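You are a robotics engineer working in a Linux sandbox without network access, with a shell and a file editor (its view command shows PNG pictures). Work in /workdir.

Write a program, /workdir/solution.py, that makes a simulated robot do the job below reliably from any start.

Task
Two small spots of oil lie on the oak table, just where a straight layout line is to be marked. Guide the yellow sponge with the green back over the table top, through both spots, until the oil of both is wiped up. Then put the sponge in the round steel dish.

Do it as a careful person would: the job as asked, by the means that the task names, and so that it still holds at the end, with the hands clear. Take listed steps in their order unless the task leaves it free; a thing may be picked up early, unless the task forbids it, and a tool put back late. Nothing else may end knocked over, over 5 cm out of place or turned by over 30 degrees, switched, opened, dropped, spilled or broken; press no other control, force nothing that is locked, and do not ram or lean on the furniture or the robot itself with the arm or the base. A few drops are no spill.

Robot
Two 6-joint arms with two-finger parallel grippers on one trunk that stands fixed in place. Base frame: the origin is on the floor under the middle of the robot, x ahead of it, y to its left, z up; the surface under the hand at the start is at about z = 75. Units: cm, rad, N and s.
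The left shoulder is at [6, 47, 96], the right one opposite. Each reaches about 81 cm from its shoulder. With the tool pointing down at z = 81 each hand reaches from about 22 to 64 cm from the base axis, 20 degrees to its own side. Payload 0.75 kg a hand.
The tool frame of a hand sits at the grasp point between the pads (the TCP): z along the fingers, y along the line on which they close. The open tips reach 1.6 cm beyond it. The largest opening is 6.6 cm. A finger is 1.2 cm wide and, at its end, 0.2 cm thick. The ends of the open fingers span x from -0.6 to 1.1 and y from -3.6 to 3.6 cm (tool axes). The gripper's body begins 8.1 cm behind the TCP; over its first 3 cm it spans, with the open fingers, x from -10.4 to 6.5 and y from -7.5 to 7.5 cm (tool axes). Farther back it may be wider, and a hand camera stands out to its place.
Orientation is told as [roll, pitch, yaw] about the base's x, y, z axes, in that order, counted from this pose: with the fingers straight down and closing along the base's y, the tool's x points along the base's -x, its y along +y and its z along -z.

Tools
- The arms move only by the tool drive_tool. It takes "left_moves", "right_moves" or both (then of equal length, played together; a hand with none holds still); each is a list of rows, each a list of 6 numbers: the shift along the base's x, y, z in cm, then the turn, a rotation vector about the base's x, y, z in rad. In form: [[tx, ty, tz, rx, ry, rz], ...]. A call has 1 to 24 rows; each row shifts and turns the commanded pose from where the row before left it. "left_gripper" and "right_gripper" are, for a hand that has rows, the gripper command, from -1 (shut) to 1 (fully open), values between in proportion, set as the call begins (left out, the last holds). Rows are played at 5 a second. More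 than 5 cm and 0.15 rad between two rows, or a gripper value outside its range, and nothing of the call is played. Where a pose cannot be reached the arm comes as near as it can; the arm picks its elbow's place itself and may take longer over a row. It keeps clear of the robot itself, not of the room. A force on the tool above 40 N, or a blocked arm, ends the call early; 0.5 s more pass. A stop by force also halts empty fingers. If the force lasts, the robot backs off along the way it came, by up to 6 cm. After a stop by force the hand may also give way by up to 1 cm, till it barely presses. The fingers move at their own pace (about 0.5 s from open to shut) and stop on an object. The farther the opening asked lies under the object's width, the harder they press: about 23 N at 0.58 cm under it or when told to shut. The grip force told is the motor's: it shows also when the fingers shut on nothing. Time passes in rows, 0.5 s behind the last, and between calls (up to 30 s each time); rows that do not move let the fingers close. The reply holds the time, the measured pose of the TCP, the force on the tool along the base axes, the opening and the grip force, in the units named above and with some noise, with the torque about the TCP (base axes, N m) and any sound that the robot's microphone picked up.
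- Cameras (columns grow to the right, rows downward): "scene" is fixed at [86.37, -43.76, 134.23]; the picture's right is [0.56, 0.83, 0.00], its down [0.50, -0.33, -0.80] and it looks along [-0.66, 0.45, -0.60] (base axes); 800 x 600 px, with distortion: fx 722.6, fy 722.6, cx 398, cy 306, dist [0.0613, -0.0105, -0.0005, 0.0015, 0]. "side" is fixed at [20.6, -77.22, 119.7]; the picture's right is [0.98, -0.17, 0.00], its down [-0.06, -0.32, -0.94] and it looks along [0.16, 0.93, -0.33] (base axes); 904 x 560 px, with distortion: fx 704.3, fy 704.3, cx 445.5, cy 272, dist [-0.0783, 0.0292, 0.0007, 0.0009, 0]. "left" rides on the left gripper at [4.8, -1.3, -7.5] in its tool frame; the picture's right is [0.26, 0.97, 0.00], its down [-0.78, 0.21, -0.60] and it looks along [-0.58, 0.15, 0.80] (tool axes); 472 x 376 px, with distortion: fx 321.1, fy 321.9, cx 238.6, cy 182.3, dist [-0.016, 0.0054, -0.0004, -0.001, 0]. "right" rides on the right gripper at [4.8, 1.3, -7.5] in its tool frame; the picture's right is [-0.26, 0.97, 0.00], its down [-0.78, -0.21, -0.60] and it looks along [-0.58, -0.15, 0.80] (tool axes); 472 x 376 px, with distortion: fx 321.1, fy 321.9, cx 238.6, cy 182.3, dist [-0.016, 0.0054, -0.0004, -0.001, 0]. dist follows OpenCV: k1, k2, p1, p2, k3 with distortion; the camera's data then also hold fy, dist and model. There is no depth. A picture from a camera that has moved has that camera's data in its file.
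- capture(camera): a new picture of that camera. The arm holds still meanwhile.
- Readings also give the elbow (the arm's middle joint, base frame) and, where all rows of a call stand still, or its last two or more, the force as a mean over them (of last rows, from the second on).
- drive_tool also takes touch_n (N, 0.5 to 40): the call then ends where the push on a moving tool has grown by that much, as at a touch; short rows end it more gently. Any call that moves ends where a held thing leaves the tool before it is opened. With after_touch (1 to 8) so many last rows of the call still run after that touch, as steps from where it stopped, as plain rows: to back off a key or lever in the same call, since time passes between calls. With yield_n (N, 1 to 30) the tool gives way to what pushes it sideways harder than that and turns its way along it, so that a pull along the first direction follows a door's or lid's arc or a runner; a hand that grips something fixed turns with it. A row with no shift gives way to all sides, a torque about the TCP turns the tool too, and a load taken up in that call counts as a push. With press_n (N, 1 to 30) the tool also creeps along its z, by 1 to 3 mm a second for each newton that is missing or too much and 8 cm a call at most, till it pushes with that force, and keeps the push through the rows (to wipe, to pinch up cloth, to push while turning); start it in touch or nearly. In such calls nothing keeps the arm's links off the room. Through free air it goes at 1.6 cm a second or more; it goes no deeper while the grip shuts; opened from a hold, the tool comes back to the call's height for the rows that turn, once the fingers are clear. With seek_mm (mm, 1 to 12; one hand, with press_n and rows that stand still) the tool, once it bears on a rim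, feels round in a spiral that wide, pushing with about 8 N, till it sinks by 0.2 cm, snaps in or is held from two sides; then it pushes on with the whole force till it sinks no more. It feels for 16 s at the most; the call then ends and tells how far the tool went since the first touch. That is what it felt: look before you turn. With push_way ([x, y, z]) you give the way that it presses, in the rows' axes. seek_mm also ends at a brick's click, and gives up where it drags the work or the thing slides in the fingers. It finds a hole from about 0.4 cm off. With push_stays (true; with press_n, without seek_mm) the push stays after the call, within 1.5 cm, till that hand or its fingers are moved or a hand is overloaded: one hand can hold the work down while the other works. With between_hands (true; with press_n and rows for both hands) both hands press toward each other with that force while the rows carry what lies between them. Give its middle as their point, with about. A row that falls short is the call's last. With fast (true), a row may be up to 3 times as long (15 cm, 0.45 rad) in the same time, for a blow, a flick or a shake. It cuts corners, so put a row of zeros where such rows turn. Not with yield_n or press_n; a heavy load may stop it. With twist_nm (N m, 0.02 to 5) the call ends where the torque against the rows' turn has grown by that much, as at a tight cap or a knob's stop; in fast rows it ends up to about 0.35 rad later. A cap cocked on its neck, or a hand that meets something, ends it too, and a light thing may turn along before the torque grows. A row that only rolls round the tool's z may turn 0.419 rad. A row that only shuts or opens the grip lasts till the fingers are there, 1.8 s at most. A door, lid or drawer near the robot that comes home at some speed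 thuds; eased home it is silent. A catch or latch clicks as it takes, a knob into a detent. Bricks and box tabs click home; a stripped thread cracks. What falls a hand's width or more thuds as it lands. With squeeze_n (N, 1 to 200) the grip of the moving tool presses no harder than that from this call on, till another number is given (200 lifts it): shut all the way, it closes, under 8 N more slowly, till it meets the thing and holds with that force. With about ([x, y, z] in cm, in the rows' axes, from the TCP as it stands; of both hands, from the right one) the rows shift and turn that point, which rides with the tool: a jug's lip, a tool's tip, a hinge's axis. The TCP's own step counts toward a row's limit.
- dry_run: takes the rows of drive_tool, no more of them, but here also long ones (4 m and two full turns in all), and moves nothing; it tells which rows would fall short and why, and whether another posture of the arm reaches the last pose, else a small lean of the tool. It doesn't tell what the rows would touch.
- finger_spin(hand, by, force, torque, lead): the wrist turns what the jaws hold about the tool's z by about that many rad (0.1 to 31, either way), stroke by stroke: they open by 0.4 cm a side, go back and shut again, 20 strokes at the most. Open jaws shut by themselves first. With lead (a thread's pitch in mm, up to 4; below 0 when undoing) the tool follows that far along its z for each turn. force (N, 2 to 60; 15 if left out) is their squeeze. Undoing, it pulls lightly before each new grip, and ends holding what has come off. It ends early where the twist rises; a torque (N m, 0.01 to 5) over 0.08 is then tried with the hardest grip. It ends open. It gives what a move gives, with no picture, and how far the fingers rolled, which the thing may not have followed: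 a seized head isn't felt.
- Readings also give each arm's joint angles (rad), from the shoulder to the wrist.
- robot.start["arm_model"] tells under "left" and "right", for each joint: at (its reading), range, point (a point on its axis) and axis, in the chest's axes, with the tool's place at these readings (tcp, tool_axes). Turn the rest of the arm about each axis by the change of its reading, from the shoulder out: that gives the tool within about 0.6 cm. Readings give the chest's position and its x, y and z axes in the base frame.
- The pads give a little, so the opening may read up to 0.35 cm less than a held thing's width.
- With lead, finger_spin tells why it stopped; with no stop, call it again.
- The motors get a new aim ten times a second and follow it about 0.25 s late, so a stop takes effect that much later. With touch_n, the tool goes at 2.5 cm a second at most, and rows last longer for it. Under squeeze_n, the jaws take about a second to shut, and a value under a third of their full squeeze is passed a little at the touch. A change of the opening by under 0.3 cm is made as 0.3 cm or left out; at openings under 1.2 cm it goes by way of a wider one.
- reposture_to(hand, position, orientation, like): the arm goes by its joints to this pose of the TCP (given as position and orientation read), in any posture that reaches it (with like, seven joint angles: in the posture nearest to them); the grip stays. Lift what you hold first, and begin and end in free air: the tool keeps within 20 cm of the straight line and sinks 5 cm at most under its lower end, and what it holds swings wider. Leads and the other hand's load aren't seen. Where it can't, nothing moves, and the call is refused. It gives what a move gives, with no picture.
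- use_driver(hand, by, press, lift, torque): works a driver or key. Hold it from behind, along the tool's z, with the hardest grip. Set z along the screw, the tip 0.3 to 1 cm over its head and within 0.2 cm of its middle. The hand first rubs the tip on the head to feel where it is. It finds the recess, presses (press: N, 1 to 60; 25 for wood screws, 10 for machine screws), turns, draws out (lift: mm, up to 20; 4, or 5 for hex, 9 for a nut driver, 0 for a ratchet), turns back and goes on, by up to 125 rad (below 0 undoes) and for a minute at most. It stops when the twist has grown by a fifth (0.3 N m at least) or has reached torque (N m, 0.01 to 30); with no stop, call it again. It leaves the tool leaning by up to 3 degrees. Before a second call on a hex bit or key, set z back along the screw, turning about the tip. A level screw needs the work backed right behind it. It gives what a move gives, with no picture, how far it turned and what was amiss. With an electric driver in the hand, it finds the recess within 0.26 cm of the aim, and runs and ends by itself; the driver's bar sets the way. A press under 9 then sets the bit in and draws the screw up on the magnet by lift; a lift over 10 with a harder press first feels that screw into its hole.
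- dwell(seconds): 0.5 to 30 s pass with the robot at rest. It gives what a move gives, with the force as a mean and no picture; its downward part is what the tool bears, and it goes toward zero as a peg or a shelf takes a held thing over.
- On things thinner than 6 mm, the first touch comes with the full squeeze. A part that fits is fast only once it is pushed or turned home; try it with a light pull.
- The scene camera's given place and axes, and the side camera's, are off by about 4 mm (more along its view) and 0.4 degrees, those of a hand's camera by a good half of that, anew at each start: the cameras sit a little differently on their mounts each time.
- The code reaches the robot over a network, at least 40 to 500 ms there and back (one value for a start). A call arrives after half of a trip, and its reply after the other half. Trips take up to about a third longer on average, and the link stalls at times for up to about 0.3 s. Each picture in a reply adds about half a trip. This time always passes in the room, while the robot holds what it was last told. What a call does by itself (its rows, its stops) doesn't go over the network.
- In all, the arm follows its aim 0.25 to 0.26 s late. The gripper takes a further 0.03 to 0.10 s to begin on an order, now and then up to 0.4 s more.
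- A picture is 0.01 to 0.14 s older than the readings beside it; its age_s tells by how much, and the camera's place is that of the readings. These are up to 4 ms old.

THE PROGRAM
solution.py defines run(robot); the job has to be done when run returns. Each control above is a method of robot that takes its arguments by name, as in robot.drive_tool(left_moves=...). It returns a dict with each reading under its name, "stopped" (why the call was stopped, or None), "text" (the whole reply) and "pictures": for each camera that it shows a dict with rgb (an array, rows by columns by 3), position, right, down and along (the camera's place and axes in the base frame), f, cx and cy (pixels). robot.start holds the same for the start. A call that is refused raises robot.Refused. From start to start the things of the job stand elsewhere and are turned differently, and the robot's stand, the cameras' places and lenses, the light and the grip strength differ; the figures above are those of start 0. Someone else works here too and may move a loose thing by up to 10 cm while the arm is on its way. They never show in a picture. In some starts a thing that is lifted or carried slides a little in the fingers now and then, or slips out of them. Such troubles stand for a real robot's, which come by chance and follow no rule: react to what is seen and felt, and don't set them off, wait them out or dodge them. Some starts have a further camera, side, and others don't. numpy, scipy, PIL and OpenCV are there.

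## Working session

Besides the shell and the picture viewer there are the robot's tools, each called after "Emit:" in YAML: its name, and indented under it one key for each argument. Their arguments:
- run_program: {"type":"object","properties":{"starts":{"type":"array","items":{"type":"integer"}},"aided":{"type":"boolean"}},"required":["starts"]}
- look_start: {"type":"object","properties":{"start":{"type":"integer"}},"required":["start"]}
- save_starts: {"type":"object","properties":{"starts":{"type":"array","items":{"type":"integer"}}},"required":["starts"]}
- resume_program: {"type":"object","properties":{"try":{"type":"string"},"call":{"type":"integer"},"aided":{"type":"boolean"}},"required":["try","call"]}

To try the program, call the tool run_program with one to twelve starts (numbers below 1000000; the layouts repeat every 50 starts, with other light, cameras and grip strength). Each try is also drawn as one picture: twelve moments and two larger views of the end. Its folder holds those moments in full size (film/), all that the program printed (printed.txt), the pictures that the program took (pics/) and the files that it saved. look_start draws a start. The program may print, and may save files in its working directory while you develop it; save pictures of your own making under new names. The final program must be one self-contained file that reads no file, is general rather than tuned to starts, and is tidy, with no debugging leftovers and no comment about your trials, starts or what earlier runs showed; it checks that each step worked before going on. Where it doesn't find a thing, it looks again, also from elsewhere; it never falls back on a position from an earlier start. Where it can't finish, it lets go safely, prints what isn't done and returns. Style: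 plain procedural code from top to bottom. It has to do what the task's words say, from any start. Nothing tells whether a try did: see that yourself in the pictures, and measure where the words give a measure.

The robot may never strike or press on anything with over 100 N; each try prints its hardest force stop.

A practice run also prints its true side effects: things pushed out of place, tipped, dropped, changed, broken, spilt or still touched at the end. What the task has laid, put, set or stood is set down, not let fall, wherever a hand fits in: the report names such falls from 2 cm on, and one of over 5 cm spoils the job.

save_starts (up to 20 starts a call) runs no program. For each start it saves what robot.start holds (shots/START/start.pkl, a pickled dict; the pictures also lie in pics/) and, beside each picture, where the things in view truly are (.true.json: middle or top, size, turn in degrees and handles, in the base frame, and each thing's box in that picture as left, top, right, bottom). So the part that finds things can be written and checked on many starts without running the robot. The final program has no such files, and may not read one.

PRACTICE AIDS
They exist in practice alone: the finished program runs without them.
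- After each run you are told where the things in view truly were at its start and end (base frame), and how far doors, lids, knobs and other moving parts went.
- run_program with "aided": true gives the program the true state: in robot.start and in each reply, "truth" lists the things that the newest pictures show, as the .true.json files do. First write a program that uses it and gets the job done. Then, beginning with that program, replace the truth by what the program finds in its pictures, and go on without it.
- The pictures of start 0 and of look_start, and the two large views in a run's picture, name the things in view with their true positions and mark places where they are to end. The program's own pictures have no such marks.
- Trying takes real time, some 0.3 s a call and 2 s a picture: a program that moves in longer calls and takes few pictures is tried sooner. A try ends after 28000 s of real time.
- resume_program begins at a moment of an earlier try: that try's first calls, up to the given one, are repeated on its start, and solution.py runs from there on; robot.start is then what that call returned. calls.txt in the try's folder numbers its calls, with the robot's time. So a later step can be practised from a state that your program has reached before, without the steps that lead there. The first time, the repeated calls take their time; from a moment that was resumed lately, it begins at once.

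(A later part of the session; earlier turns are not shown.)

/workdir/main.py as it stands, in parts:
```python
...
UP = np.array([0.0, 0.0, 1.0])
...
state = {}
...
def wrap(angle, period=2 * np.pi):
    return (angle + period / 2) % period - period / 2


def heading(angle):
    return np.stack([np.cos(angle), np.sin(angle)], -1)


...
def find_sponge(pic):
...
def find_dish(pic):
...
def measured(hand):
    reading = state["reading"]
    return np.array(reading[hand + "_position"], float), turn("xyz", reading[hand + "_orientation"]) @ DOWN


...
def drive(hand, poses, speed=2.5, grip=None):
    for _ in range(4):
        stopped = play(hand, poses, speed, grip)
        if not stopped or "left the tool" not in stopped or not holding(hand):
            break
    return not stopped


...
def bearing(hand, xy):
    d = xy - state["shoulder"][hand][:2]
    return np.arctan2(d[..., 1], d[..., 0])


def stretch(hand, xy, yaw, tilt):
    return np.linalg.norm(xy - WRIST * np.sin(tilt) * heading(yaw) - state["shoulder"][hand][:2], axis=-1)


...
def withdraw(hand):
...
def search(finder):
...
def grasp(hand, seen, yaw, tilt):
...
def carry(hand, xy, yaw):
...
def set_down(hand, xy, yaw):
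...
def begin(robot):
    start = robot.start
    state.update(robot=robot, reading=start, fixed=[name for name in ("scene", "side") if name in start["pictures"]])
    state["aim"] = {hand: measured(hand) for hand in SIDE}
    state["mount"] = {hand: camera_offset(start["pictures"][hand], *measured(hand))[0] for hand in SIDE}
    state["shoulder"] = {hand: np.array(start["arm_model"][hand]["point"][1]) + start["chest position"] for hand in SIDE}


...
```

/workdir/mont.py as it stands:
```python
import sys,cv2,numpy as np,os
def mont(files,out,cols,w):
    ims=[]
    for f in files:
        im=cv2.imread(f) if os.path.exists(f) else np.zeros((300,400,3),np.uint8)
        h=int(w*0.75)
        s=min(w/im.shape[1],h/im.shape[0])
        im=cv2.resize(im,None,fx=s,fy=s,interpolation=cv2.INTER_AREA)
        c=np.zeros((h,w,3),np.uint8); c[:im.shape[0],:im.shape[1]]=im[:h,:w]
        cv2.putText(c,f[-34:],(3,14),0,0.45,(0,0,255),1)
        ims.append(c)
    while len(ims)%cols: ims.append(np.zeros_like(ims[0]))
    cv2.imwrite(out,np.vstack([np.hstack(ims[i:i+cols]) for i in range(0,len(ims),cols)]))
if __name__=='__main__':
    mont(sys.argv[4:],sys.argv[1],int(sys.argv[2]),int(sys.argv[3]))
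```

```bash
cd /workdir && ls runs/008_start2/pics/*left.png runs/008_start11/pics/*left.png | tr '\n' ' '; python3 - <<'E'
import cv2,glob,numpy as np
fs=sorted(glob.glob('runs/008_start2/pics/*left.png'))
f11=sorted(glob.glob('runs/008_start11/pics/*left.png'))
sel=[fs[5],fs[10],fs[15],f11[5],'runs/009_start2/pics/029_left.png','runs/009_start2/pics/045_left.png']
ims=[]
for f in sel:
    im=cv2.imread(f)[40:280,60:400]
    im=np.clip((im/255.)**0.5*330,0,255).astype(np.uint8)
    im=cv2.resize(im,None,fx=1.8,fy=1.8,interpolation=cv2.INTER_CUBIC); cv2.putText(im,f,(5,15),0,0.5,(0,0,255)); ims.append(im)
cv2.imwrite('view/a.png',np.vstack([np.hstack(ims[:3]),np.hstack(ims[3:])]))
E
```

```text
runs/008_start11/pics/000_left.png runs/008_start11/pics/009_left.png runs/008_start11/pics/012_left.png runs/008_start11/pics/014_left.png runs/008_start11/pics/017_left.png runs/008_start11/pics/022_left.png runs/008_start2/pics/000_left.png runs/008_start2/pics/009_left.png runs/008_start2/pics/012_left.png runs/008_start2/pics/015_left.png runs/008_start2/pics/018_left.png runs/008_start2/pics/024_left.png runs/008_start2/pics/039_left.png runs/008_start2/pics/042_left.png runs/008_start2/pics/044_left.png runs/008_start2/pics/047_left.png runs/008_start2/pics/054_left.png runs/008_start2/pics/069_left.png runs/008_start2/pics/072_left.png runs/008_start2/pics/074_left.png runs/008_start2/pics/077_left.png runs/008_start2/pics/083_left.png 
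```

View /workdir/view/a.png

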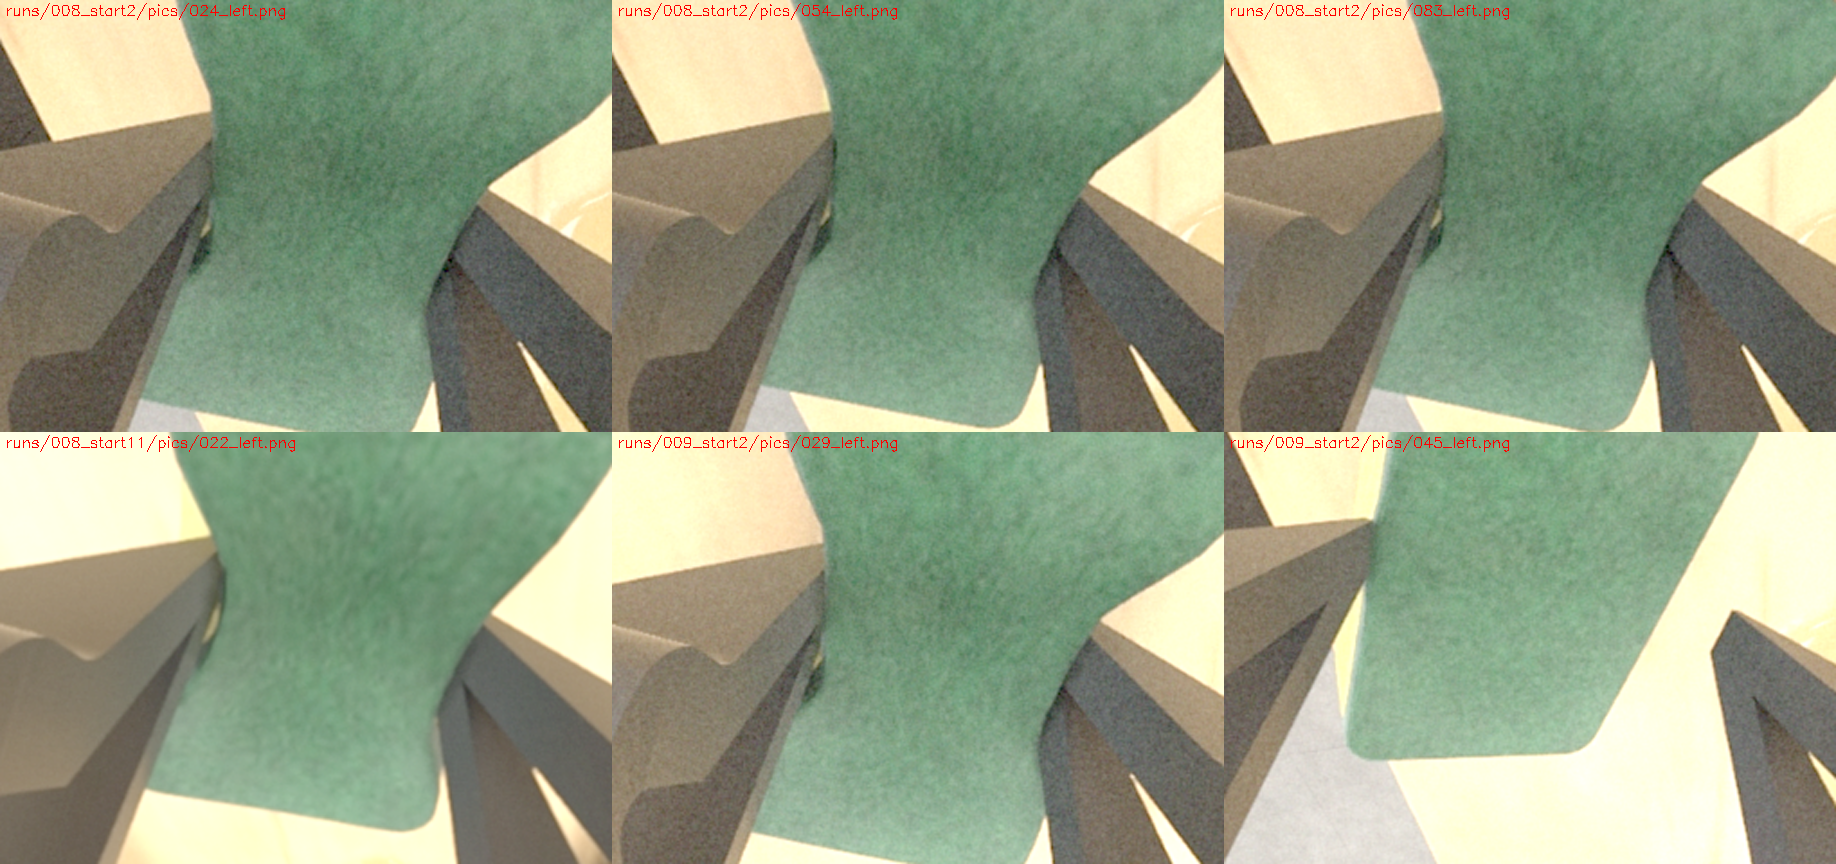

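```bash
cd /workdir && cat > exp1.py <<'E'

np.set_printoptions(precision=2, suppress=True, linewidth=200)


def top(hand):
    r = state["robot"].capture(camera=hand)
    t = [t for t in r["truth"] if t["name"] == "sponge"]
    return (np.array(t[0]["centre"]), t[0]["top_z"]) if t else (np.zeros(3), 0)


def leave(hand, yaw, side, roll, slope, out):
    p, _ = measured(hand)
    R = state["aim"][hand][1]
    n = np.r_[side * heading(yaw + np.pi / 2), 0]
    R2 = Rotation.from_rotvec(-side * roll * np.r_[heading(yaw), 0]).as_matrix() @ R
    p = p + np.r_[out * heading(bearing(hand, p[:2])), 0]
    drive(hand, [(p + 2 * UP + 0.3 * slope * n, R2), (p + 6.5 * UP + slope * n, R2)], speed=0.6)


def run(robot):
    begin(robot)
    withdraw("right")
    hand = "left"
    q, _ = find_sponge(robot.start["pictures"]["scene"])
    state["dish"] = find_dish(robot.start["pictures"]["scene"])
    xy = np.array([33.0, 10.0])
    for k, (name, roll, slope, out) in enumerate(PLAN):
        yaw = bearing(hand, q[:2]) + wrap(q[3] - bearing(hand, q[:2]), np.pi)
        tilt = 0.0 if stretch(hand, q[:2], yaw, 0) < 57 else 0.35
        if not grasp(hand, q, yaw, tilt):
            print(k, "grasp failed"); withdraw(hand); q = search(find_sponge)[0]; continue
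        held = state["held"]
        goal = held["yaw"] + wrap(1.1 - held["yaw"], np.pi)
        carry(hand, xy, goal); set_down(hand, xy, goal)
        drive(hand, [], grip=1)
        pose = state["aim"][hand]
        c0, _ = top(hand)
        side = 1 if wrap(goal - bearing(hand, xy)) > 0 else -1
        leave(hand, goal, side, roll, slope, out)
        c, z = top(hand)
        print(k, name, "depth %.1f" % (3.2 - held["spare"]), "w", state["reading"]["left_grip_width"], "moved", (c - c0), "SNAG" if z > 78.6 else "")
        for n in range(3):
            if z <= 78.6:
                break
            drive(hand, [pose], speed=0.6)
            leave(hand, goal, side * (-1) ** n, 0.04, 1.2, 0)
            c, z = top(hand)
            print("    again", c - c0, z)
        if z > 78.6:
            withdraw(hand); q = search(find_sponge)[0]
        else:
            q = np.r_[c[:2], 78.2, goal, 0, 0]
    withdraw(hand)
E
cat main.py exp1.py > solution.py; cat >> solution.py <<'E'
PLAN = [("A", 0, 0, 0.7), ("C", 0.03, 1.0, 0), ("N", 0, 0, 0)] * 3
E
```

```text
(no output)
```

Emit:
run_program:
  starts: [2,13,20]
  aided: true

```text
start 2: the program ran to its end; ended at 345 s after 195 calls; force stops 0; side effects: none; picture: runs/011_start2/film.png
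truly, at the start (base frame, cm): sponge middle [40.7, 22.3, 76.6]; parts dish top [56.2, -3.6, 76.4], turned -1.0 degrees; steel parts dish middle [56.2, -3.6, 77.1], turned -1.0 degrees; hex key middle [54.5, 29.0, 75.2], turned -86.0 degrees; green practice cube middle [54.3, 39.7, 76.8], turned -88.0 degrees
truly, at the end (base frame, cm): sponge middle [32.8, 10.3, 76.6]; parts dish top [56.2, -3.6, 76.4], turned -1.0 degrees; turntable power switch middle [35.2, -60.0, 82.3], turned to 0.0 degrees (shut 0.0, open 60.0); blue practice cube middle [54.3, 43.5, 76.8], turned -90.0 degrees; red practice cube middle [54.3, 47.3, 76.8], turned -92.0 degrees; green practice cube middle [54.3, 39.7, 76.8], turned -88.0 degrees; cube tray middle [56.2, 43.5, 75.8], turned -90.0 degrees; black practice cube middle [58.1, 43.5, 76.8], turned -89.0 degrees; yellow practice cube middle [58.1, 47.3, 76.8], turned -91.0 degrees; hex key middle [54.5, 29.0, 75.2], turned -86.0 degrees; turntable disc middle [49.5, -71.0, 82.2], turned to 0.0 degrees (shut 0.0, open 360.0); thumb screw middle [57.5, 54.8, 76.4], turned -90.0 degrees; thumb screw middle [57.5, 58.4, 76.4], turned -90.0 degrees; thumb screw middle [57.5, 62.0, 76.4], turned -90.0 degrees
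truly, parts that move: yellow box stop release knob turns from 0 (shut) to 40 (open) degrees: -0 at the start, -0 to -0 on the way, -0 at the end; yellow box stop button slides from 0 (shut) to 5 (open) mm: -0 at the start, -0 to -0 on the way, -0 at the end; turntable power switch turns from 0 (shut) to 60 (open) degrees: 0 at the start, 0 to 0 on the way, 0 at the end; turntable disc turns from 0 (shut) to 360 (open) degrees: 0 at the start, 0 to 0 on the way, 0 at the end
0 A depth 2.4 w 6.57 moved [-0.6  0.2  2.2] SNAG
    again [-0.4  0.2  2.5] 81.7
    again [-0.6 -0.2  0. ] 78.2
1 C depth 2.2 w 6.59 moved [-0.4  0.2  0. ] 
2 N depth 2.0 w 6.55 moved [-0.5  0.3  0. ] 
3 A depth 2.2 w 6.59 moved [-0.7  0.2  2.5] SNAG
    again [-0.4  0.   2.7] 81.9
    again [-0.5 -0.3  0. ] 78.2
4 C depth 2.1 w 6.59 moved [ 1.1 -0.2  0. ] 
5 N depth 2.2 w 6.55 moved [-0.7  1.   0. ] 
6 A depth 2.3 w 6.59 moved [-0.6  0.1  2.3] SNAG
    again [ 1.2 -0.5  0. ] 78.2
7 C depth 2.1 w 6.59 moved [-0.3  0.2  0. ] 
8 N depth 1.8 w 6.59 moved [-0.5  0.4  0. ]

start 13: the program crashed; ended at 102 s after 49 calls; force stops 0; side effects: sponge is still touched; picture: runs/011_start13/film.png
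truly, at the start (base frame, cm): sponge middle [44.8, 12.2, 76.6]; parts dish top [50.7, -7.5, 76.4], turned -98.0 degrees; steel parts dish middle [50.7, -7.5, 77.1], turned -98.0 degrees; hex key middle [49.5, 29.0, 75.2], turned -86.0 degrees; green practice cube middle [49.3, 39.7, 76.8], turned -88.0 degrees; blue practice cube middle [49.3, 43.5, 76.8], turned -90.0 degrees; cube tray middle [51.2, 43.5, 75.8], turned -90.0 degrees; black practice cube middle [53.1, 43.5, 76.8], turned -89.0 degrees; red practice cube middle [49.3, 47.3, 76.8], turned -92.0 degrees
truly, at the end (base frame, cm): sponge middle [28.9, 44.5, 100.9]; parts dish top [50.7, -7.5, 76.4], turned -98.0 degrees; turntable power switch middle [30.2, -60.0, 82.3], turned to 0.0 degrees (shut 0.0, open 60.0); turntable mode switch middle [30.2, -65.5, 82.3], turned to 0.0 degrees (shut 0.0, open 60.0); blue practice cube middle [49.3, 43.5, 76.8], turned -90.0 degrees; red practice cube middle [49.3, 47.3, 76.8], turned -92.0 degrees; green practice cube middle [49.3, 39.7, 76.8], turned -88.0 degrees; cube tray middle [51.2, 43.5, 75.8], turned -90.0 degrees; black practice cube middle [53.1, 43.5, 76.8], turned -89.0 degrees; yellow practice cube middle [53.1, 47.3, 76.8], turned -91.0 degrees; thumb screw middle [52.5, 54.8, 76.4], turned -90.0 degrees; hex key middle [49.5, 29.0, 75.2], turned -86.0 degrees; turntable disc middle [44.5, -71.0, 82.2], turned to 0.0 degrees (shut 0.0, open 360.0); thumb screw middle [52.5, 58.4, 76.4], turned -90.0 degrees; thumb screw middle [52.5, 62.0, 76.4], turned -90.0 degrees; yellow box stop release knob middle [68.5, 44.7, 87.4], turned to -0.0 degrees (shut 0.0, open 40.0)
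truly, parts that move: yellow box stop release knob turns from 0 (shut) to 40 (open) degrees: -0 at the start, -0 to -0 on the way, -0 at the end; yellow box stop button slides from 0 (shut) to 5 (open) mm: -0 at the start, -0 to -0 on the way, -0 at the end; turntable power switch turns from 0 (shut) to 60 (open) degrees: 0 at the start, 0 to 0 on the way, 0 at the end; turntable mode switch turns from 0 (shut) to 60 (open) degrees: 0 at the start, 0 to 0 on the way, 0 at the end; turntable disc turns from 0 (shut) to 360 (open) degrees: 0 at the start, 0 to 0 on the way, 0 at the end
0 A depth 2.1 w 6.56 moved [-0.1  0.3  4.7] SNAG
    again [-0.4  0.7  2.5] 82.1
    again [-0.2  0.7  4.5] 83.0
    again [-1.8  0.   5.7] 84.4
Traceback (most recent call last):
  File "solution.py", line 651, in run
    withdraw(hand); q = search(find_sponge)[0]
                        ~~~~~~~~~~~~~~~~~~~^^^
TypeError: 'NoneType' object is not subscriptable

start 20: the program crashed; ended at 255 s after 148 calls; force stops 0; side effects: sponge is still touched; picture: runs/011_start20/film.png
truly, at the start (base frame, cm): sponge middle [46.4, 16.9, 76.6]; parts dish top [52.0, -5.0, 76.4], turned -90.0 degrees; steel parts dish middle [52.0, -5.0, 77.1], turned -90.0 degrees; hex key middle [49.5, 29.0, 75.2], turned -86.0 degrees; green practice cube middle [49.3, 39.7, 76.8], turned -88.0 degrees; blue practice cube middle [49.3, 43.5, 76.8], turned -90.0 degrees
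truly, at the end (base frame, cm): sponge middle [30.8, 43.7, 101.1]; parts dish top [52.0, -5.0, 76.4], turned -90.0 degrees; turntable power switch middle [30.2, -60.0, 82.3], turned to 0.0 degrees (shut 0.0, open 60.0); blue practice cube middle [49.3, 43.5, 76.8], turned -90.0 degrees; red practice cube middle [49.3, 47.3, 76.8], turned -92.0 degrees; green practice cube middle [49.3, 39.7, 76.8], turned -88.0 degrees; cube tray middle [51.2, 43.5, 75.8], turned -90.0 degrees; black practice cube middle [53.1, 43.5, 76.8], turned -89.0 degrees; yellow practice cube middle [53.1, 47.3, 76.8], turned -91.0 degrees; thumb screw middle [52.5, 54.8, 76.4], turned -90.0 degrees; hex key middle [49.5, 29.0, 75.2], turned -86.0 degrees; turntable disc middle [44.5, -71.0, 82.2], turned to 0.0 degrees (shut 0.0, open 360.0); thumb screw middle [52.5, 58.4, 76.4], turned -90.0 degrees; thumb screw middle [52.5, 62.0, 76.4], turned -90.0 degrees; yellow box stop release knob middle [68.5, 44.7, 87.4], turned to -0.0 degrees (shut 0.0, open 40.0); yellow box stop button middle [68.5, 44.7, 86.2], slid to -0.0 (shut 0.0, open 0.5)
truly, parts that move: yellow box stop release knob turns from 0 (shut) to 40 (open) degrees: -0 at the start, -0 to -0 on the way, -0 at the end; yellow box stop button slides from 0 (shut) to 5 (open) mm: -0 at the start, -0 to -0 on the way, -0 at the end; turntable power switch turns from 0 (shut) to 60 (open) degrees: 0 at the start, 0 to 0 on the way, 0 at the end; turntable disc turns from 0 (shut) to 360 (open) degrees: 0 at the start, 0 to 0 on the way, 0 at the end
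0 A depth 2.3 w 6.55 moved [-1.3  0.5  2.2] SNAG
    again [-1.6  0.1  5.2] 85.0
    again [-0.5  0.6  3. ] 84.2
    again [-0.3  1.3  0. ] 78.2
1 C depth 2.2 w 6.58 moved [-0.4  0.2  0. ] 
2 N depth 2.1 w 6.55 moved [-0.5  0.2  4.9] SNAG
    again [-0.9  0.1  5.3] 85.0
    again [-0.1  1.   0. ] 78.2
3 A depth 2.3 w 6.61 moved [-0.8  0.1  2.4] SNAG
    again [-0.3 -0.2  3. ] 82.4
    again [-0.8 -0.2  0. ] 78.2
4 C depth 2.0 w 6.55 moved [-0.5  0.4  2.7] SNAG
    again [-1.4  0.5  5.5] 84.9
    again [0.  0.1 4.8] 84.0
    again [-0.8  0.3  5.4] 84.9
Traceback (most recent call last):
  File "solution.py", line 651, in run
    withdraw(hand); q = search(find_sponge)[0]
                        ~~~~~~~~~~~~~~~~~~~^^^
TypeError: 'NoneType' object is not subscriptable
```

```bash
cd /workdir; ls runs/011_start13/pics/*left.png | tr '\n' ' '; python3 - <<'E'
import glob,subprocess
a=sorted(glob.glob('runs/011_start13/pics/*left.png'))
b=sorted(glob.glob('runs/011_start20/pics/*left.png'))
print(len(a),len(b))
subprocess.run(['python3','mont.py','view/a.png','4','472']+a[4:10]+[a[-1]]+b[5:8]+b[20:24]+b[-8:-6])
E
```

```text
runs/011_start13/pics/000_left.png runs/011_start13/pics/005_left.png runs/011_start13/pics/007_left.png runs/011_start13/pics/010_left.png runs/011_start13/pics/013_left.png runs/011_start13/pics/022_left.png runs/011_start13/pics/024_left.png runs/011_start13/pics/028_left.png runs/011_start13/pics/032_left.png runs/011_start13/pics/036_left.png runs/011_start13/pics/046_left.png runs/011_start13/pics/054_left.png runs/011_start13/pics/062_left.png 13 44
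```

View /workdir/view/a.png

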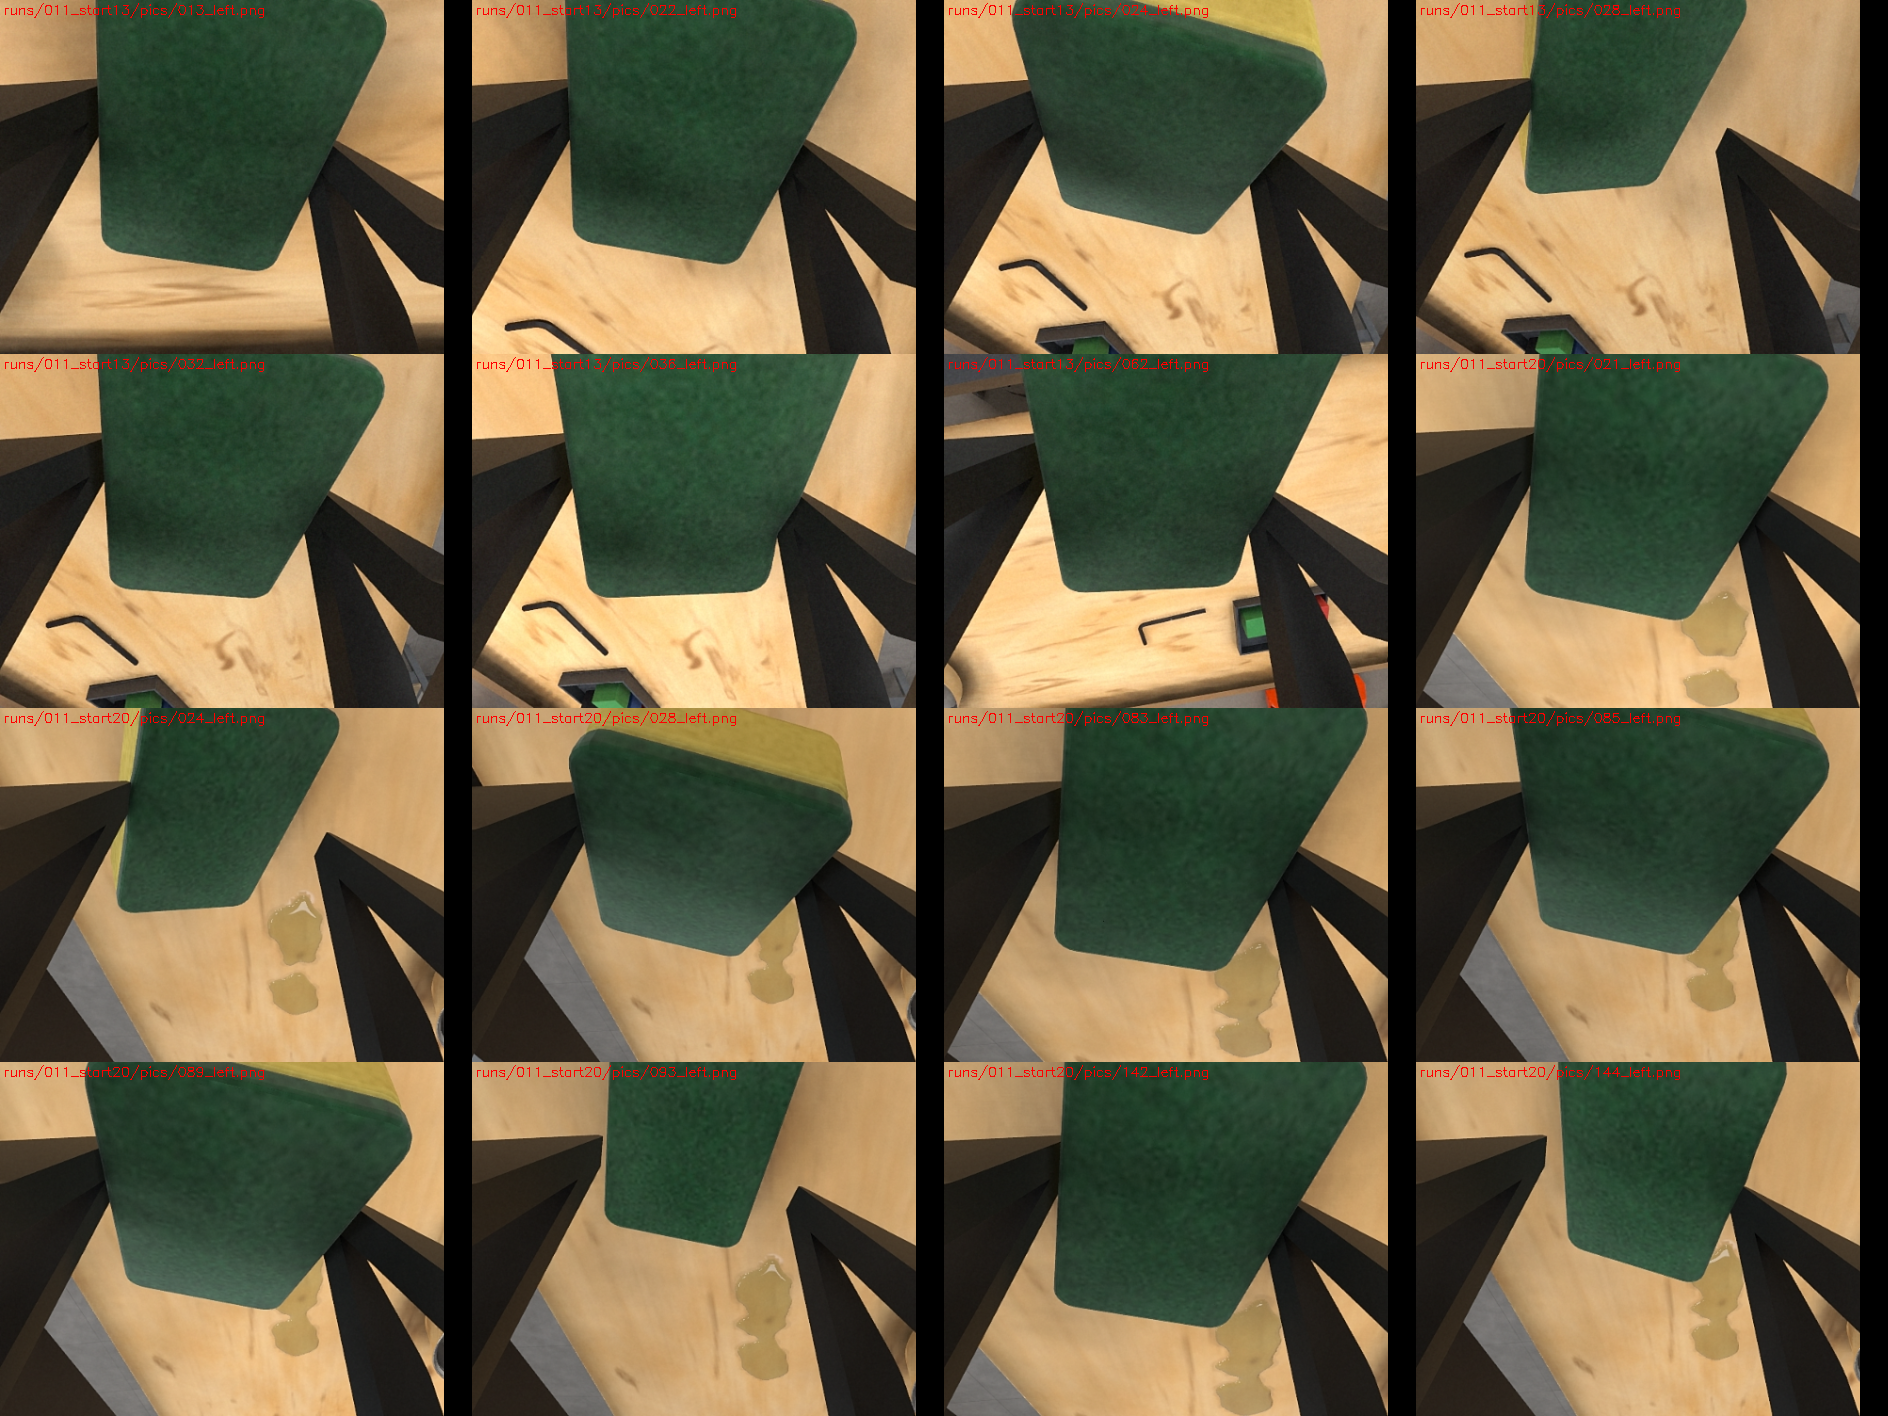

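```bash
cd /workdir && cat > exp1.py <<'E'

np.set_printoptions(precision=2, suppress=True, linewidth=200)


def holding(hand):
    return state["reading"][hand + "_gripper_force"] > 0.8 or GRIP > 0.9


def top(hand):
    r = state["robot"].capture(camera=hand)
    t = [t for t in r["truth"] if t["name"] == "sponge"]
    return (np.array(t[0]["centre"]), t[0]["top_z"]) if t else (np.zeros(3), 0)


def leave(hand, yaw, side, roll, slope, out):
    p, _ = measured(hand)
    R = state["aim"][hand][1]
    n = np.r_[side * heading(yaw + np.pi / 2), 0]
    R2 = Rotation.from_rotvec(-side * roll * np.r_[heading(yaw), 0]).as_matrix() @ R
    p = p + np.r_[out * heading(bearing(hand, p[:2])), 0]
    drive(hand, [(p + 2 * UP + 0.3 * slope * n, R2), (p + 6.5 * UP + slope * n, R2)], speed=0.6)


def shake(hand, kind, yaw):
    n = np.r_[heading(yaw + np.pi / 2), 0]
    a = np.r_[heading(yaw), 0]
    row = {"yaw": np.r_[0, 0, 0, 0, 0, 0.4], "side": np.r_[3 * n, 0, 0, 0], "up": np.r_[0, 0, 3, 0, 0, 0], "roll": np.r_[0, 0, 0, 0.3 * a]}[kind]
    rows = [row, 0 * row, -row, 0 * row] * 3 + [0 * row]
    state["reading"] = state["robot"].drive_tool(**{hand + "_moves": [r.tolist() for r in rows]}, fast=True)


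def run(robot):
    global GRIP
    begin(robot)
    withdraw("right")
    hand = "left"
    q, _ = find_sponge(robot.start["pictures"]["scene"])
    state["dish"] = find_dish(robot.start["pictures"]["scene"])
    xy = np.array([35.0, 12.0])
    for k, (GRIP, roll, slope, out) in enumerate(PLAN):
        yaw = bearing(hand, q[:2]) + wrap(q[3] - bearing(hand, q[:2]), np.pi)
        tilt = 0.0 if stretch(hand, q[:2], yaw, 0) < 57 else 0.35
        if not grasp(hand, q, yaw, tilt):
            print(k, "grasp failed"); withdraw(hand); found = search(find_sponge)
            if found is None:
                return
            q = found[0]; continue
        held = state["held"]
        force = state["reading"]["left_grip_width"], state["reading"]["left_gripper_force"]
        goal = held["yaw"]
        if GRIP < 0.9:
            goal = held["yaw"] + wrap(1.1 - held["yaw"], np.pi)
            carry(hand, xy, goal); set_down(hand, xy, goal)
        drive(hand, [], grip=1)
        pose = state["aim"][hand]
        c0, _ = top(hand)
        side = 1 if wrap(goal - bearing(hand, xy)) > 0 else -1
        leave(hand, goal, side, roll, slope, out)
        c, z = top(hand)
        print(k, "grip", GRIP, force, "depth %.1f" % (3.2 - held["spare"]), "moved", (c - c0), "SNAG" if z > 78.6 else "")
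        for kind in ("yaw", "side", "roll", "up"):
            if z <= 78.6:
                break
            shake(hand, kind, goal)
            c, z = top(hand)
            print("    ", kind, c - c0, z)
        if z > 78.6:
            return
        q = np.r_[c[:2], 78.2, goal, 0, 0]
    withdraw(hand)
E
cat main.py exp1.py > solution.py; cat >> solution.py <<'E'
PLAN = [(g, 0, 0, 0.7) for g in (0.6, 1.0, 0.75, 1.0, 0.45, 0.6, 0.3)]
E
```

```text
(no output)
```

Emit:
run_program:
  starts: [2,20]
  aided: true

```text
start 2: the program ran to its end; ended at 245 s after 141 calls; force stops 0; side effects: none; picture: runs/012_start2/film.png
truly, at the start (base frame, cm): sponge middle [40.7, 22.3, 76.6]; parts dish top [56.2, -3.6, 76.4], turned -1.0 degrees; steel parts dish middle [56.2, -3.6, 77.1], turned -1.0 degrees; hex key middle [54.5, 29.0, 75.2], turned -86.0 degrees; green practice cube middle [54.3, 39.7, 76.8], turned -88.0 degrees
truly, at the end (base frame, cm): sponge middle [33.2, 12.0, 76.6]; parts dish top [56.2, -3.6, 76.4], turned -1.0 degrees; turntable power switch middle [35.2, -60.0, 82.3], turned to 0.0 degrees (shut 0.0, open 60.0); blue practice cube middle [54.3, 43.5, 76.8], turned -90.0 degrees; red practice cube middle [54.3, 47.3, 76.8], turned -92.0 degrees; green practice cube middle [54.3, 39.7, 76.8], turned -88.0 degrees; cube tray middle [56.2, 43.5, 75.8], turned -90.0 degrees; black practice cube middle [58.1, 43.5, 76.8], turned -89.0 degrees; yellow practice cube middle [58.1, 47.3, 76.8], turned -91.0 degrees; hex key middle [54.5, 29.0, 75.2], turned -86.0 degrees; turntable disc middle [49.5, -71.0, 82.2], turned to 0.0 degrees (shut 0.0, open 360.0); thumb screw middle [57.5, 54.8, 76.4], turned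 -90.0 degrees; thumb screw middle [57.5, 58.4, 76.4], turned -90.0 degrees; thumb screw middle [57.5, 62.0, 76.4], turned -90.0 degrees
truly, parts that move: yellow box stop release knob turns from 0 (shut) to 40 (open) degrees: -0 at the start, -0 to -0 on the way, -0 at the end; yellow box stop button slides from 0 (shut) to 5 (open) mm: -0 at the start, -0 to -0 on the way, -0 at the end; turntable power switch turns from 0 (shut) to 60 (open) degrees: 0 at the start, 0 to 0 on the way, 0 at the end; turntable disc turns from 0 (shut) to 360 (open) degrees: 0 at the start, 0 to 0 on the way, 0 at the end
0 grip 0.6 (5.21, 4.0) depth 2.3 moved [-0.6  0.3  2.1] SNAG
     yaw [-0.3 -0.1  2.9] 82.1
     side [-1.3  0.   0. ] 78.2
1 grip 1.0 (6.59, 0.0) depth 2.1 moved [ 0.1 -0.1  0. ] 
2 grip 0.75 (5.67, 2.2) depth 1.9 moved [-0.8  0.1  2.4] SNAG
     yaw [-0.7 -0.1  2.8] 82.2
     side [-1.6  0.2  0. ] 78.2
3 grip 1.0 (6.57, 0.2) depth 2.1 moved [0.1 0.  0. ] 
4 grip 0.45 (4.66, 5.3) depth 2.2 moved [-0.6  0.   2.4] SNAG
     yaw [-1.5  0.5  0. ] 78.2
5 grip 0.6 (5.23, 4.0) depth 2.2 moved [-0.6  0.1  2.2] SNAG
     yaw [-1.6  0.   0. ] 78.2
6 grip 0.3 (4.18, 6.7) depth 2.5 moved [-0.6  0.1  2.2] SNAG
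     yaw [-1.9  0.   0. ] 78.2

start 20: the program ran to its end; ended at 228 s after 147 calls; force stops 0; side effects: sponge was let fall 2 cm into its place; picture: runs/012_start20/film.png
truly, at the start (base frame, cm): sponge middle [46.4, 16.9, 76.6]; parts dish top [52.0, -5.0, 76.4], turned -90.0 degrees; steel parts dish middle [52.0, -5.0, 77.1], turned -90.0 degrees; hex key middle [49.5, 29.0, 75.2], turned -86.0 degrees; green practice cube middle [49.3, 39.7, 76.8], turned -88.0 degrees; blue practice cube middle [49.3, 43.5, 76.8], turned -90.0 degrees
truly, at the end (base frame, cm): sponge middle [35.0, 10.7, 76.6]; parts dish top [52.0, -5.0, 76.4], turned -90.0 degrees; turntable power switch middle [30.2, -60.0, 82.3], turned to 0.0 degrees (shut 0.0, open 60.0); blue practice cube middle [49.3, 43.5, 76.8], turned -90.0 degrees; green practice cube middle [49.3, 39.7, 76.8], turned -88.0 degrees; red practice cube middle [49.3, 47.3, 76.8], turned -92.0 degrees; cube tray middle [51.2, 43.5, 75.8], turned -90.0 degrees; black practice cube middle [53.1, 43.5, 76.8], turned -89.0 degrees; yellow practice cube middle [53.1, 47.3, 76.8], turned -91.0 degrees; hex key middle [49.5, 29.0, 75.2], turned -86.0 degrees; thumb screw middle [52.5, 54.8, 76.4], turned -90.0 degrees; turntable disc middle [44.5, -71.0, 82.2], turned to 0.0 degrees (shut 0.0, open 360.0); thumb screw middle [52.5, 58.4, 76.4], turned -90.0 degrees; thumb screw middle [52.5, 62.0, 76.4], turned -90.0 degrees; yellow box stop release knob middle [68.5, 44.7, 87.4], turned to -0.0 degrees (shut 0.0, open 40.0); yellow box stop button middle [68.5, 44.7, 86.2], slid to -0.0 (shut 0.0, open 0.5)
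truly, parts that move: yellow box stop release knob turns from 0 (shut) to 40 (open) degrees: -0 at the start, -0 to -0 on the way, -0 at the end; yellow box stop button slides from 0 (shut) to 5 (open) mm: -0 at the start, -0 to -0 on the way, -0 at the end; turntable power switch turns from 0 (shut) to 60 (open) degrees: 0 at the start, 0 to 0 on the way, 0 at the end; turntable disc turns from 0 (shut) to 360 (open) degrees: 0 at the start, 0 to 0 on the way, 0 at the end
0 grip 0.6 (5.25, 4.7) depth 2.3 moved [0. 0. 0.] 
1 grip 1.0 (6.55, 0.3) depth 2.2 moved [0. 0. 0.] 
2 grip 0.75 (5.83, 2.5) depth 2.1 moved [-0.8  0.   2.2] SNAG
     yaw [-0.8  0.   2.3] 82.0
     side [-1.5  0.4  0. ] 78.2
3 grip 1.0 (6.61, 0.0) depth 2.0 moved [-0.6  0.   2.6] SNAG
     yaw [-0.2 -0.5  3.1] 82.3
     side [ 0.  -0.3  3.1] 82.4
     roll [0.1 0.1 0. ] 78.2
4 grip 0.45 (4.81, 4.5) depth 2.1 moved [-0.8  0.1  1.7] SNAG
     yaw [-1.5  0.2  0. ] 78.2
5 grip 0.6 (5.25, 3.7) depth 2.1 moved [-0.8  0.   2.1] SNAG
     yaw [-0.7 -0.1  2.2] 81.8
     side [-1.4  0.3  0. ] 78.2
6 grip 0.3 (4.47, 5.6) depth 2.2 moved [-0.1 -1.1  0. ]
```

```bash
cd /workdir && python3 - <<'E'
s=open('exp1.py').read()
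s=s.replace('''    drive(hand, [(p + 2 * UP + 0.3 * slope * n, R2), (p + 6.5 * UP + slope * n, R2)], speed=0.6)
''','''    a = state["aim"][hand][0]
    goal = p + 6.5 * UP + slope * n
    rows = [np.r_[goal - a, 0, 0, 0].tolist()] + [[0.0] * 6] * 3
    state["reading"] = state["robot"].drive_tool(**{hand + "_moves": rows}, fast=True)
    state["aim"][hand] = goal, R
    if state["reading"]["stopped"]:
        print(state["reading"]["stopped"]); state["aim"][hand] = measured(hand)
''')
s=s.replace('''"moved", (c - c0),''','''"out", out, "rose %.1f" % (measured(hand)[0][2] - held["floor"]), "moved", (c - c0),''')
open('exp1.py','w').write(s)
E
cat main.py exp1.py > solution.py; cat >> solution.py <<'E'
PLAN = [(0.45, 0, 0, 0.7), (0.45, 0, 0, 0.0), (0.45, 0, 0, 0.7), (0.1, 0, 0, 0.7), (0.45, 0, 0, 0.3), (0.3, 0, 0, 0.3), (0.3, 0, 0, 0.7)]
E
```

```text
(no output)
```

Emit:
run_program:
  starts: [2,20,13]
  aided: true

```text
start 2: the program ran to its end; ended at 256 s after 157 calls; force stops 0; side effects: none; picture: runs/013_start2/film.png
truly, at the start (base frame, cm): sponge middle [40.7, 22.3, 76.6]; parts dish top [56.2, -3.6, 76.4], turned -1.0 degrees; steel parts dish middle [56.2, -3.6, 77.1], turned -1.0 degrees; hex key middle [54.5, 29.0, 75.2], turned -86.0 degrees; green practice cube middle [54.3, 39.7, 76.8], turned -88.0 degrees
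truly, at the end (base frame, cm): sponge middle [35.1, 12.0, 76.6]; parts dish top [56.2, -3.6, 76.4], turned -1.0 degrees; turntable power switch middle [35.2, -60.0, 82.3], turned to 0.0 degrees (shut 0.0, open 60.0); blue practice cube middle [54.3, 43.5, 76.8], turned -90.0 degrees; red practice cube middle [54.3, 47.3, 76.8], turned -92.0 degrees; green practice cube middle [54.3, 39.7, 76.8], turned -88.0 degrees; cube tray middle [56.2, 43.5, 75.8], turned -90.0 degrees; black practice cube middle [58.1, 43.5, 76.8], turned -89.0 degrees; yellow practice cube middle [58.1, 47.3, 76.8], turned -91.0 degrees; hex key middle [54.5, 29.0, 75.2], turned -86.0 degrees; turntable disc middle [49.5, -71.0, 82.2], turned to 0.0 degrees (shut 0.0, open 360.0); thumb screw middle [57.5, 54.8, 76.4], turned -90.0 degrees; thumb screw middle [57.5, 58.4, 76.4], turned -90.0 degrees; thumb screw middle [57.5, 62.0, 76.4], turned -90.0 degrees
truly, parts that move: yellow box stop release knob turns from 0 (shut) to 40 (open) degrees: -0 at the start, -0 to -0 on the way, -0 at the end; yellow box stop button slides from 0 (shut) to 5 (open) mm: -0 at the start, -0 to -0 on the way, -0 at the end; turntable power switch turns from 0 (shut) to 60 (open) degrees: 0 at the start, 0 to 0 on the way, 0 at the end; turntable disc turns from 0 (shut) to 360 (open) degrees: 0 at the start, 0 to 0 on the way, 0 at the end
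0 grip 0.45 (4.77, 5.1) depth 2.4 out 0.7 rose 5.3 moved [-0.1  0.   2.4] SNAG
     yaw [-0.4  0.2  2.3] 81.8
     side [-1.1  0.4  0. ] 78.2
1 grip 0.45 (4.72, 5.3) depth 2.0 out 0.0 rose 5.1 moved [-0.5  0.4  0. ] 
2 grip 0.45 (4.66, 5.2) depth 2.3 out 0.7 rose 5.1 moved [-1.6  0.7  0. ] 
3 grip 0.1 (3.44, 8.5) depth 2.2 out 0.7 rose 5.6 moved [ 0.5 -0.3  3.3] SNAG
     yaw [ 0.7 -0.4  3.5] 82.6
     side [ 1.  -0.6  2.8] 82.4
     roll [ 5.2 -1.2  0. ] 78.2
4 grip 0.45 (4.77, 5.0) depth 2.2 out 0.3 rose 5.3 moved [-0.8  0.3  2.5] SNAG
     yaw [-0.6  0.   3. ] 82.4
     side [-1.  -0.1  0. ] 78.2
5 grip 0.3 (4.2, 6.6) depth 2.3 out 0.3 rose 5.5 moved [-2.1  1.   0. ] 
6 grip 0.3 (4.16, 6.4) depth 2.0 out 0.7 rose 5.2 moved [-0.1  0.1  0. ]

start 20: the program ran to its end; ended at 200 s after 139 calls; force stops 0; side effects: none; picture: runs/013_start20/film.png
truly, at the start (base frame, cm): sponge middle [46.4, 16.9, 76.6]; parts dish top [52.0, -5.0, 76.4], turned -90.0 degrees; steel parts dish middle [52.0, -5.0, 77.1], turned -90.0 degrees; hex key middle [49.5, 29.0, 75.2], turned -86.0 degrees; green practice cube middle [49.3, 39.7, 76.8], turned -88.0 degrees; blue practice cube middle [49.3, 43.5, 76.8], turned -90.0 degrees
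truly, at the end (base frame, cm): sponge middle [34.7, 12.0, 76.6]; parts dish top [52.0, -5.0, 76.4], turned -90.0 degrees; turntable power switch middle [30.2, -60.0, 82.3], turned to 0.0 degrees (shut 0.0, open 60.0); blue practice cube middle [49.3, 43.5, 76.8], turned -90.0 degrees; green practice cube middle [49.3, 39.7, 76.8], turned -88.0 degrees; red practice cube middle [49.3, 47.3, 76.8], turned -92.0 degrees; cube tray middle [51.2, 43.5, 75.8], turned -90.0 degrees; black practice cube middle [53.1, 43.5, 76.8], turned -89.0 degrees; yellow practice cube middle [53.1, 47.3, 76.8], turned -91.0 degrees; hex key middle [49.5, 29.0, 75.2], turned -86.0 degrees; thumb screw middle [52.5, 54.8, 76.4], turned -90.0 degrees; turntable disc middle [44.5, -71.0, 82.2], turned to 0.0 degrees (shut 0.0, open 360.0); thumb screw middle [52.5, 58.4, 76.4], turned -90.0 degrees; thumb screw middle [52.5, 62.0, 76.4], turned -90.0 degrees; yellow box stop release knob middle [68.5, 44.7, 87.4], turned to -0.0 degrees (shut 0.0, open 40.0); yellow box stop button middle [68.5, 44.7, 86.2], slid to -0.0 (shut 0.0, open 0.5)
truly, parts that move: yellow box stop release knob turns from 0 (shut) to 40 (open) degrees: -0 at the start, -0 to -0 on the way, -0 at the end; yellow box stop button slides from 0 (shut) to 5 (open) mm: -0 at the start, -0 to -0 on the way, -0 at the end; turntable power switch turns from 0 (shut) to 60 (open) degrees: 0 at the start, 0 to 0 on the way, 0 at the end; turntable disc turns from 0 (shut) to 360 (open) degrees: 0 at the start, 0 to 0 on the way, 0 at the end
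0 grip 0.45 (4.81, 4.5) depth 2.1 out 0.7 rose 4.8 moved [-1.5  1.   0. ] 
1 grip 0.45 (4.93, 4.6) depth 2.4 out 0.0 rose 5.3 moved [-0.7  0.6  0. ] 
2 grip 0.45 (4.81, 4.5) depth 2.0 out 0.7 rose 4.7 moved [-1.7  0.8  0. ] 
3 grip 0.1 (3.74, 6.4) depth 2.0 out 0.7 rose 4.9 moved [-0.6  0.5  0. ] 
4 grip 0.45 (4.78, 5.0) depth 2.0 out 0.3 rose 4.9 moved [-2.  1.  0.] 
5 grip 0.3 (4.47, 5.6) depth 2.3 out 0.3 rose 5.4 moved [-2.3  1.   0. ] 
6 grip 0.3 (4.44, 5.7) depth 2.2 out 0.7 rose 5.3 moved [-0.4  0.3  0. ]

start 13: the program ran to its end; ended at 238 s after 127 calls; force stops 0; side effects: sponge was dropped, not set down; sponge was let fall 15 cm into its place; picture: runs/013_start13/film.png
truly, at the start (base frame, cm): sponge middle [44.8, 12.2, 76.6]; parts dish top [50.7, -7.5, 76.4], turned -98.0 degrees; steel parts dish middle [50.7, -7.5, 77.1], turned -98.0 degrees; hex key middle [49.5, 29.0, 75.2], turned -86.0 degrees; green practice cube middle [49.3, 39.7, 76.8], turned -88.0 degrees; blue practice cube middle [49.3, 43.5, 76.8], turned -90.0 degrees; cube tray middle [51.2, 43.5, 75.8], turned -90.0 degrees; black practice cube middle [53.1, 43.5, 76.8], turned -89.0 degrees; red practice cube middle [49.3, 47.3, 76.8], turned -92.0 degrees
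truly, at the end (base frame, cm): sponge middle [26.5, 31.7, 76.6]; parts dish top [50.7, -7.5, 76.4], turned -98.0 degrees; turntable power switch middle [30.2, -60.0, 82.3], turned to 0.0 degrees (shut 0.0, open 60.0); turntable mode switch middle [30.2, -65.5, 82.3], turned to 0.0 degrees (shut 0.0, open 60.0); blue practice cube middle [49.3, 43.5, 76.8], turned -90.0 degrees; red practice cube middle [49.3, 47.3, 76.8], turned -92.0 degrees; green practice cube middle [49.3, 39.7, 76.8], turned -88.0 degrees; cube tray middle [51.2, 43.5, 75.8], turned -90.0 degrees; black practice cube middle [53.1, 43.5, 76.8], turned -89.0 degrees; yellow practice cube middle [53.1, 47.3, 76.8], turned -91.0 degrees; thumb screw middle [52.5, 54.8, 76.4], turned -90.0 degrees; hex key middle [49.5, 29.0, 75.2], turned -86.0 degrees; turntable disc middle [44.5, -71.0, 82.2], turned to 0.0 degrees (shut 0.0, open 360.0); thumb screw middle [52.5, 58.4, 76.4], turned -90.0 degrees; thumb screw middle [52.5, 62.0, 76.4], turned -90.0 degrees; yellow box stop release knob middle [68.5, 44.7, 87.4], turned to -0.0 degrees (shut 0.0, open 40.0)
truly, parts that move: yellow box stop release knob turns from 0 (shut) to 40 (open) degrees: -0 at the start, -0 to -0 on the way, -0 at the end; yellow box stop button slides from 0 (shut) to 5 (open) mm: -0 at the start, -0 to -0 on the way, -0 at the end; turntable power switch turns from 0 (shut) to 60 (open) degrees: 0 at the start, 0 to 0 on the way, 0 at the end; turntable mode switch turns from 0 (shut) to 60 (open) degrees: 0 at the start, 0 to 0 on the way, 0 at the end; turntable disc turns from 0 (shut) to 360 (open) degrees: 0 at the start, 0 to 0 on the way, 0 at the end
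0 grip 0.45 (4.8, 5.0) depth 2.3 out 0.7 rose 5.2 moved [-1.8  0.9  0. ] 
1 grasp failed
2 grip 0.45 (4.83, 4.9) depth 2.2 out 0.7 rose 5.0 moved [-1.8  1.2  0. ] 
3 grip 0.1 (3.78, 7.3) depth 2.0 out 0.7 rose 4.9 moved [-0.6  0.   2.3] SNAG
     yaw [-0.1 -0.3  2.9] 82.3
     side [ 0.2 -0.2  2.7] 82.2
     roll [0.  0.5 0. ] 78.2
4 grip 0.45 (4.9, 4.5) depth 2.0 out 0.3 rose 4.8 moved [-2.   1.4  0. ] 
5 grasp failed
6 grasp failed
```

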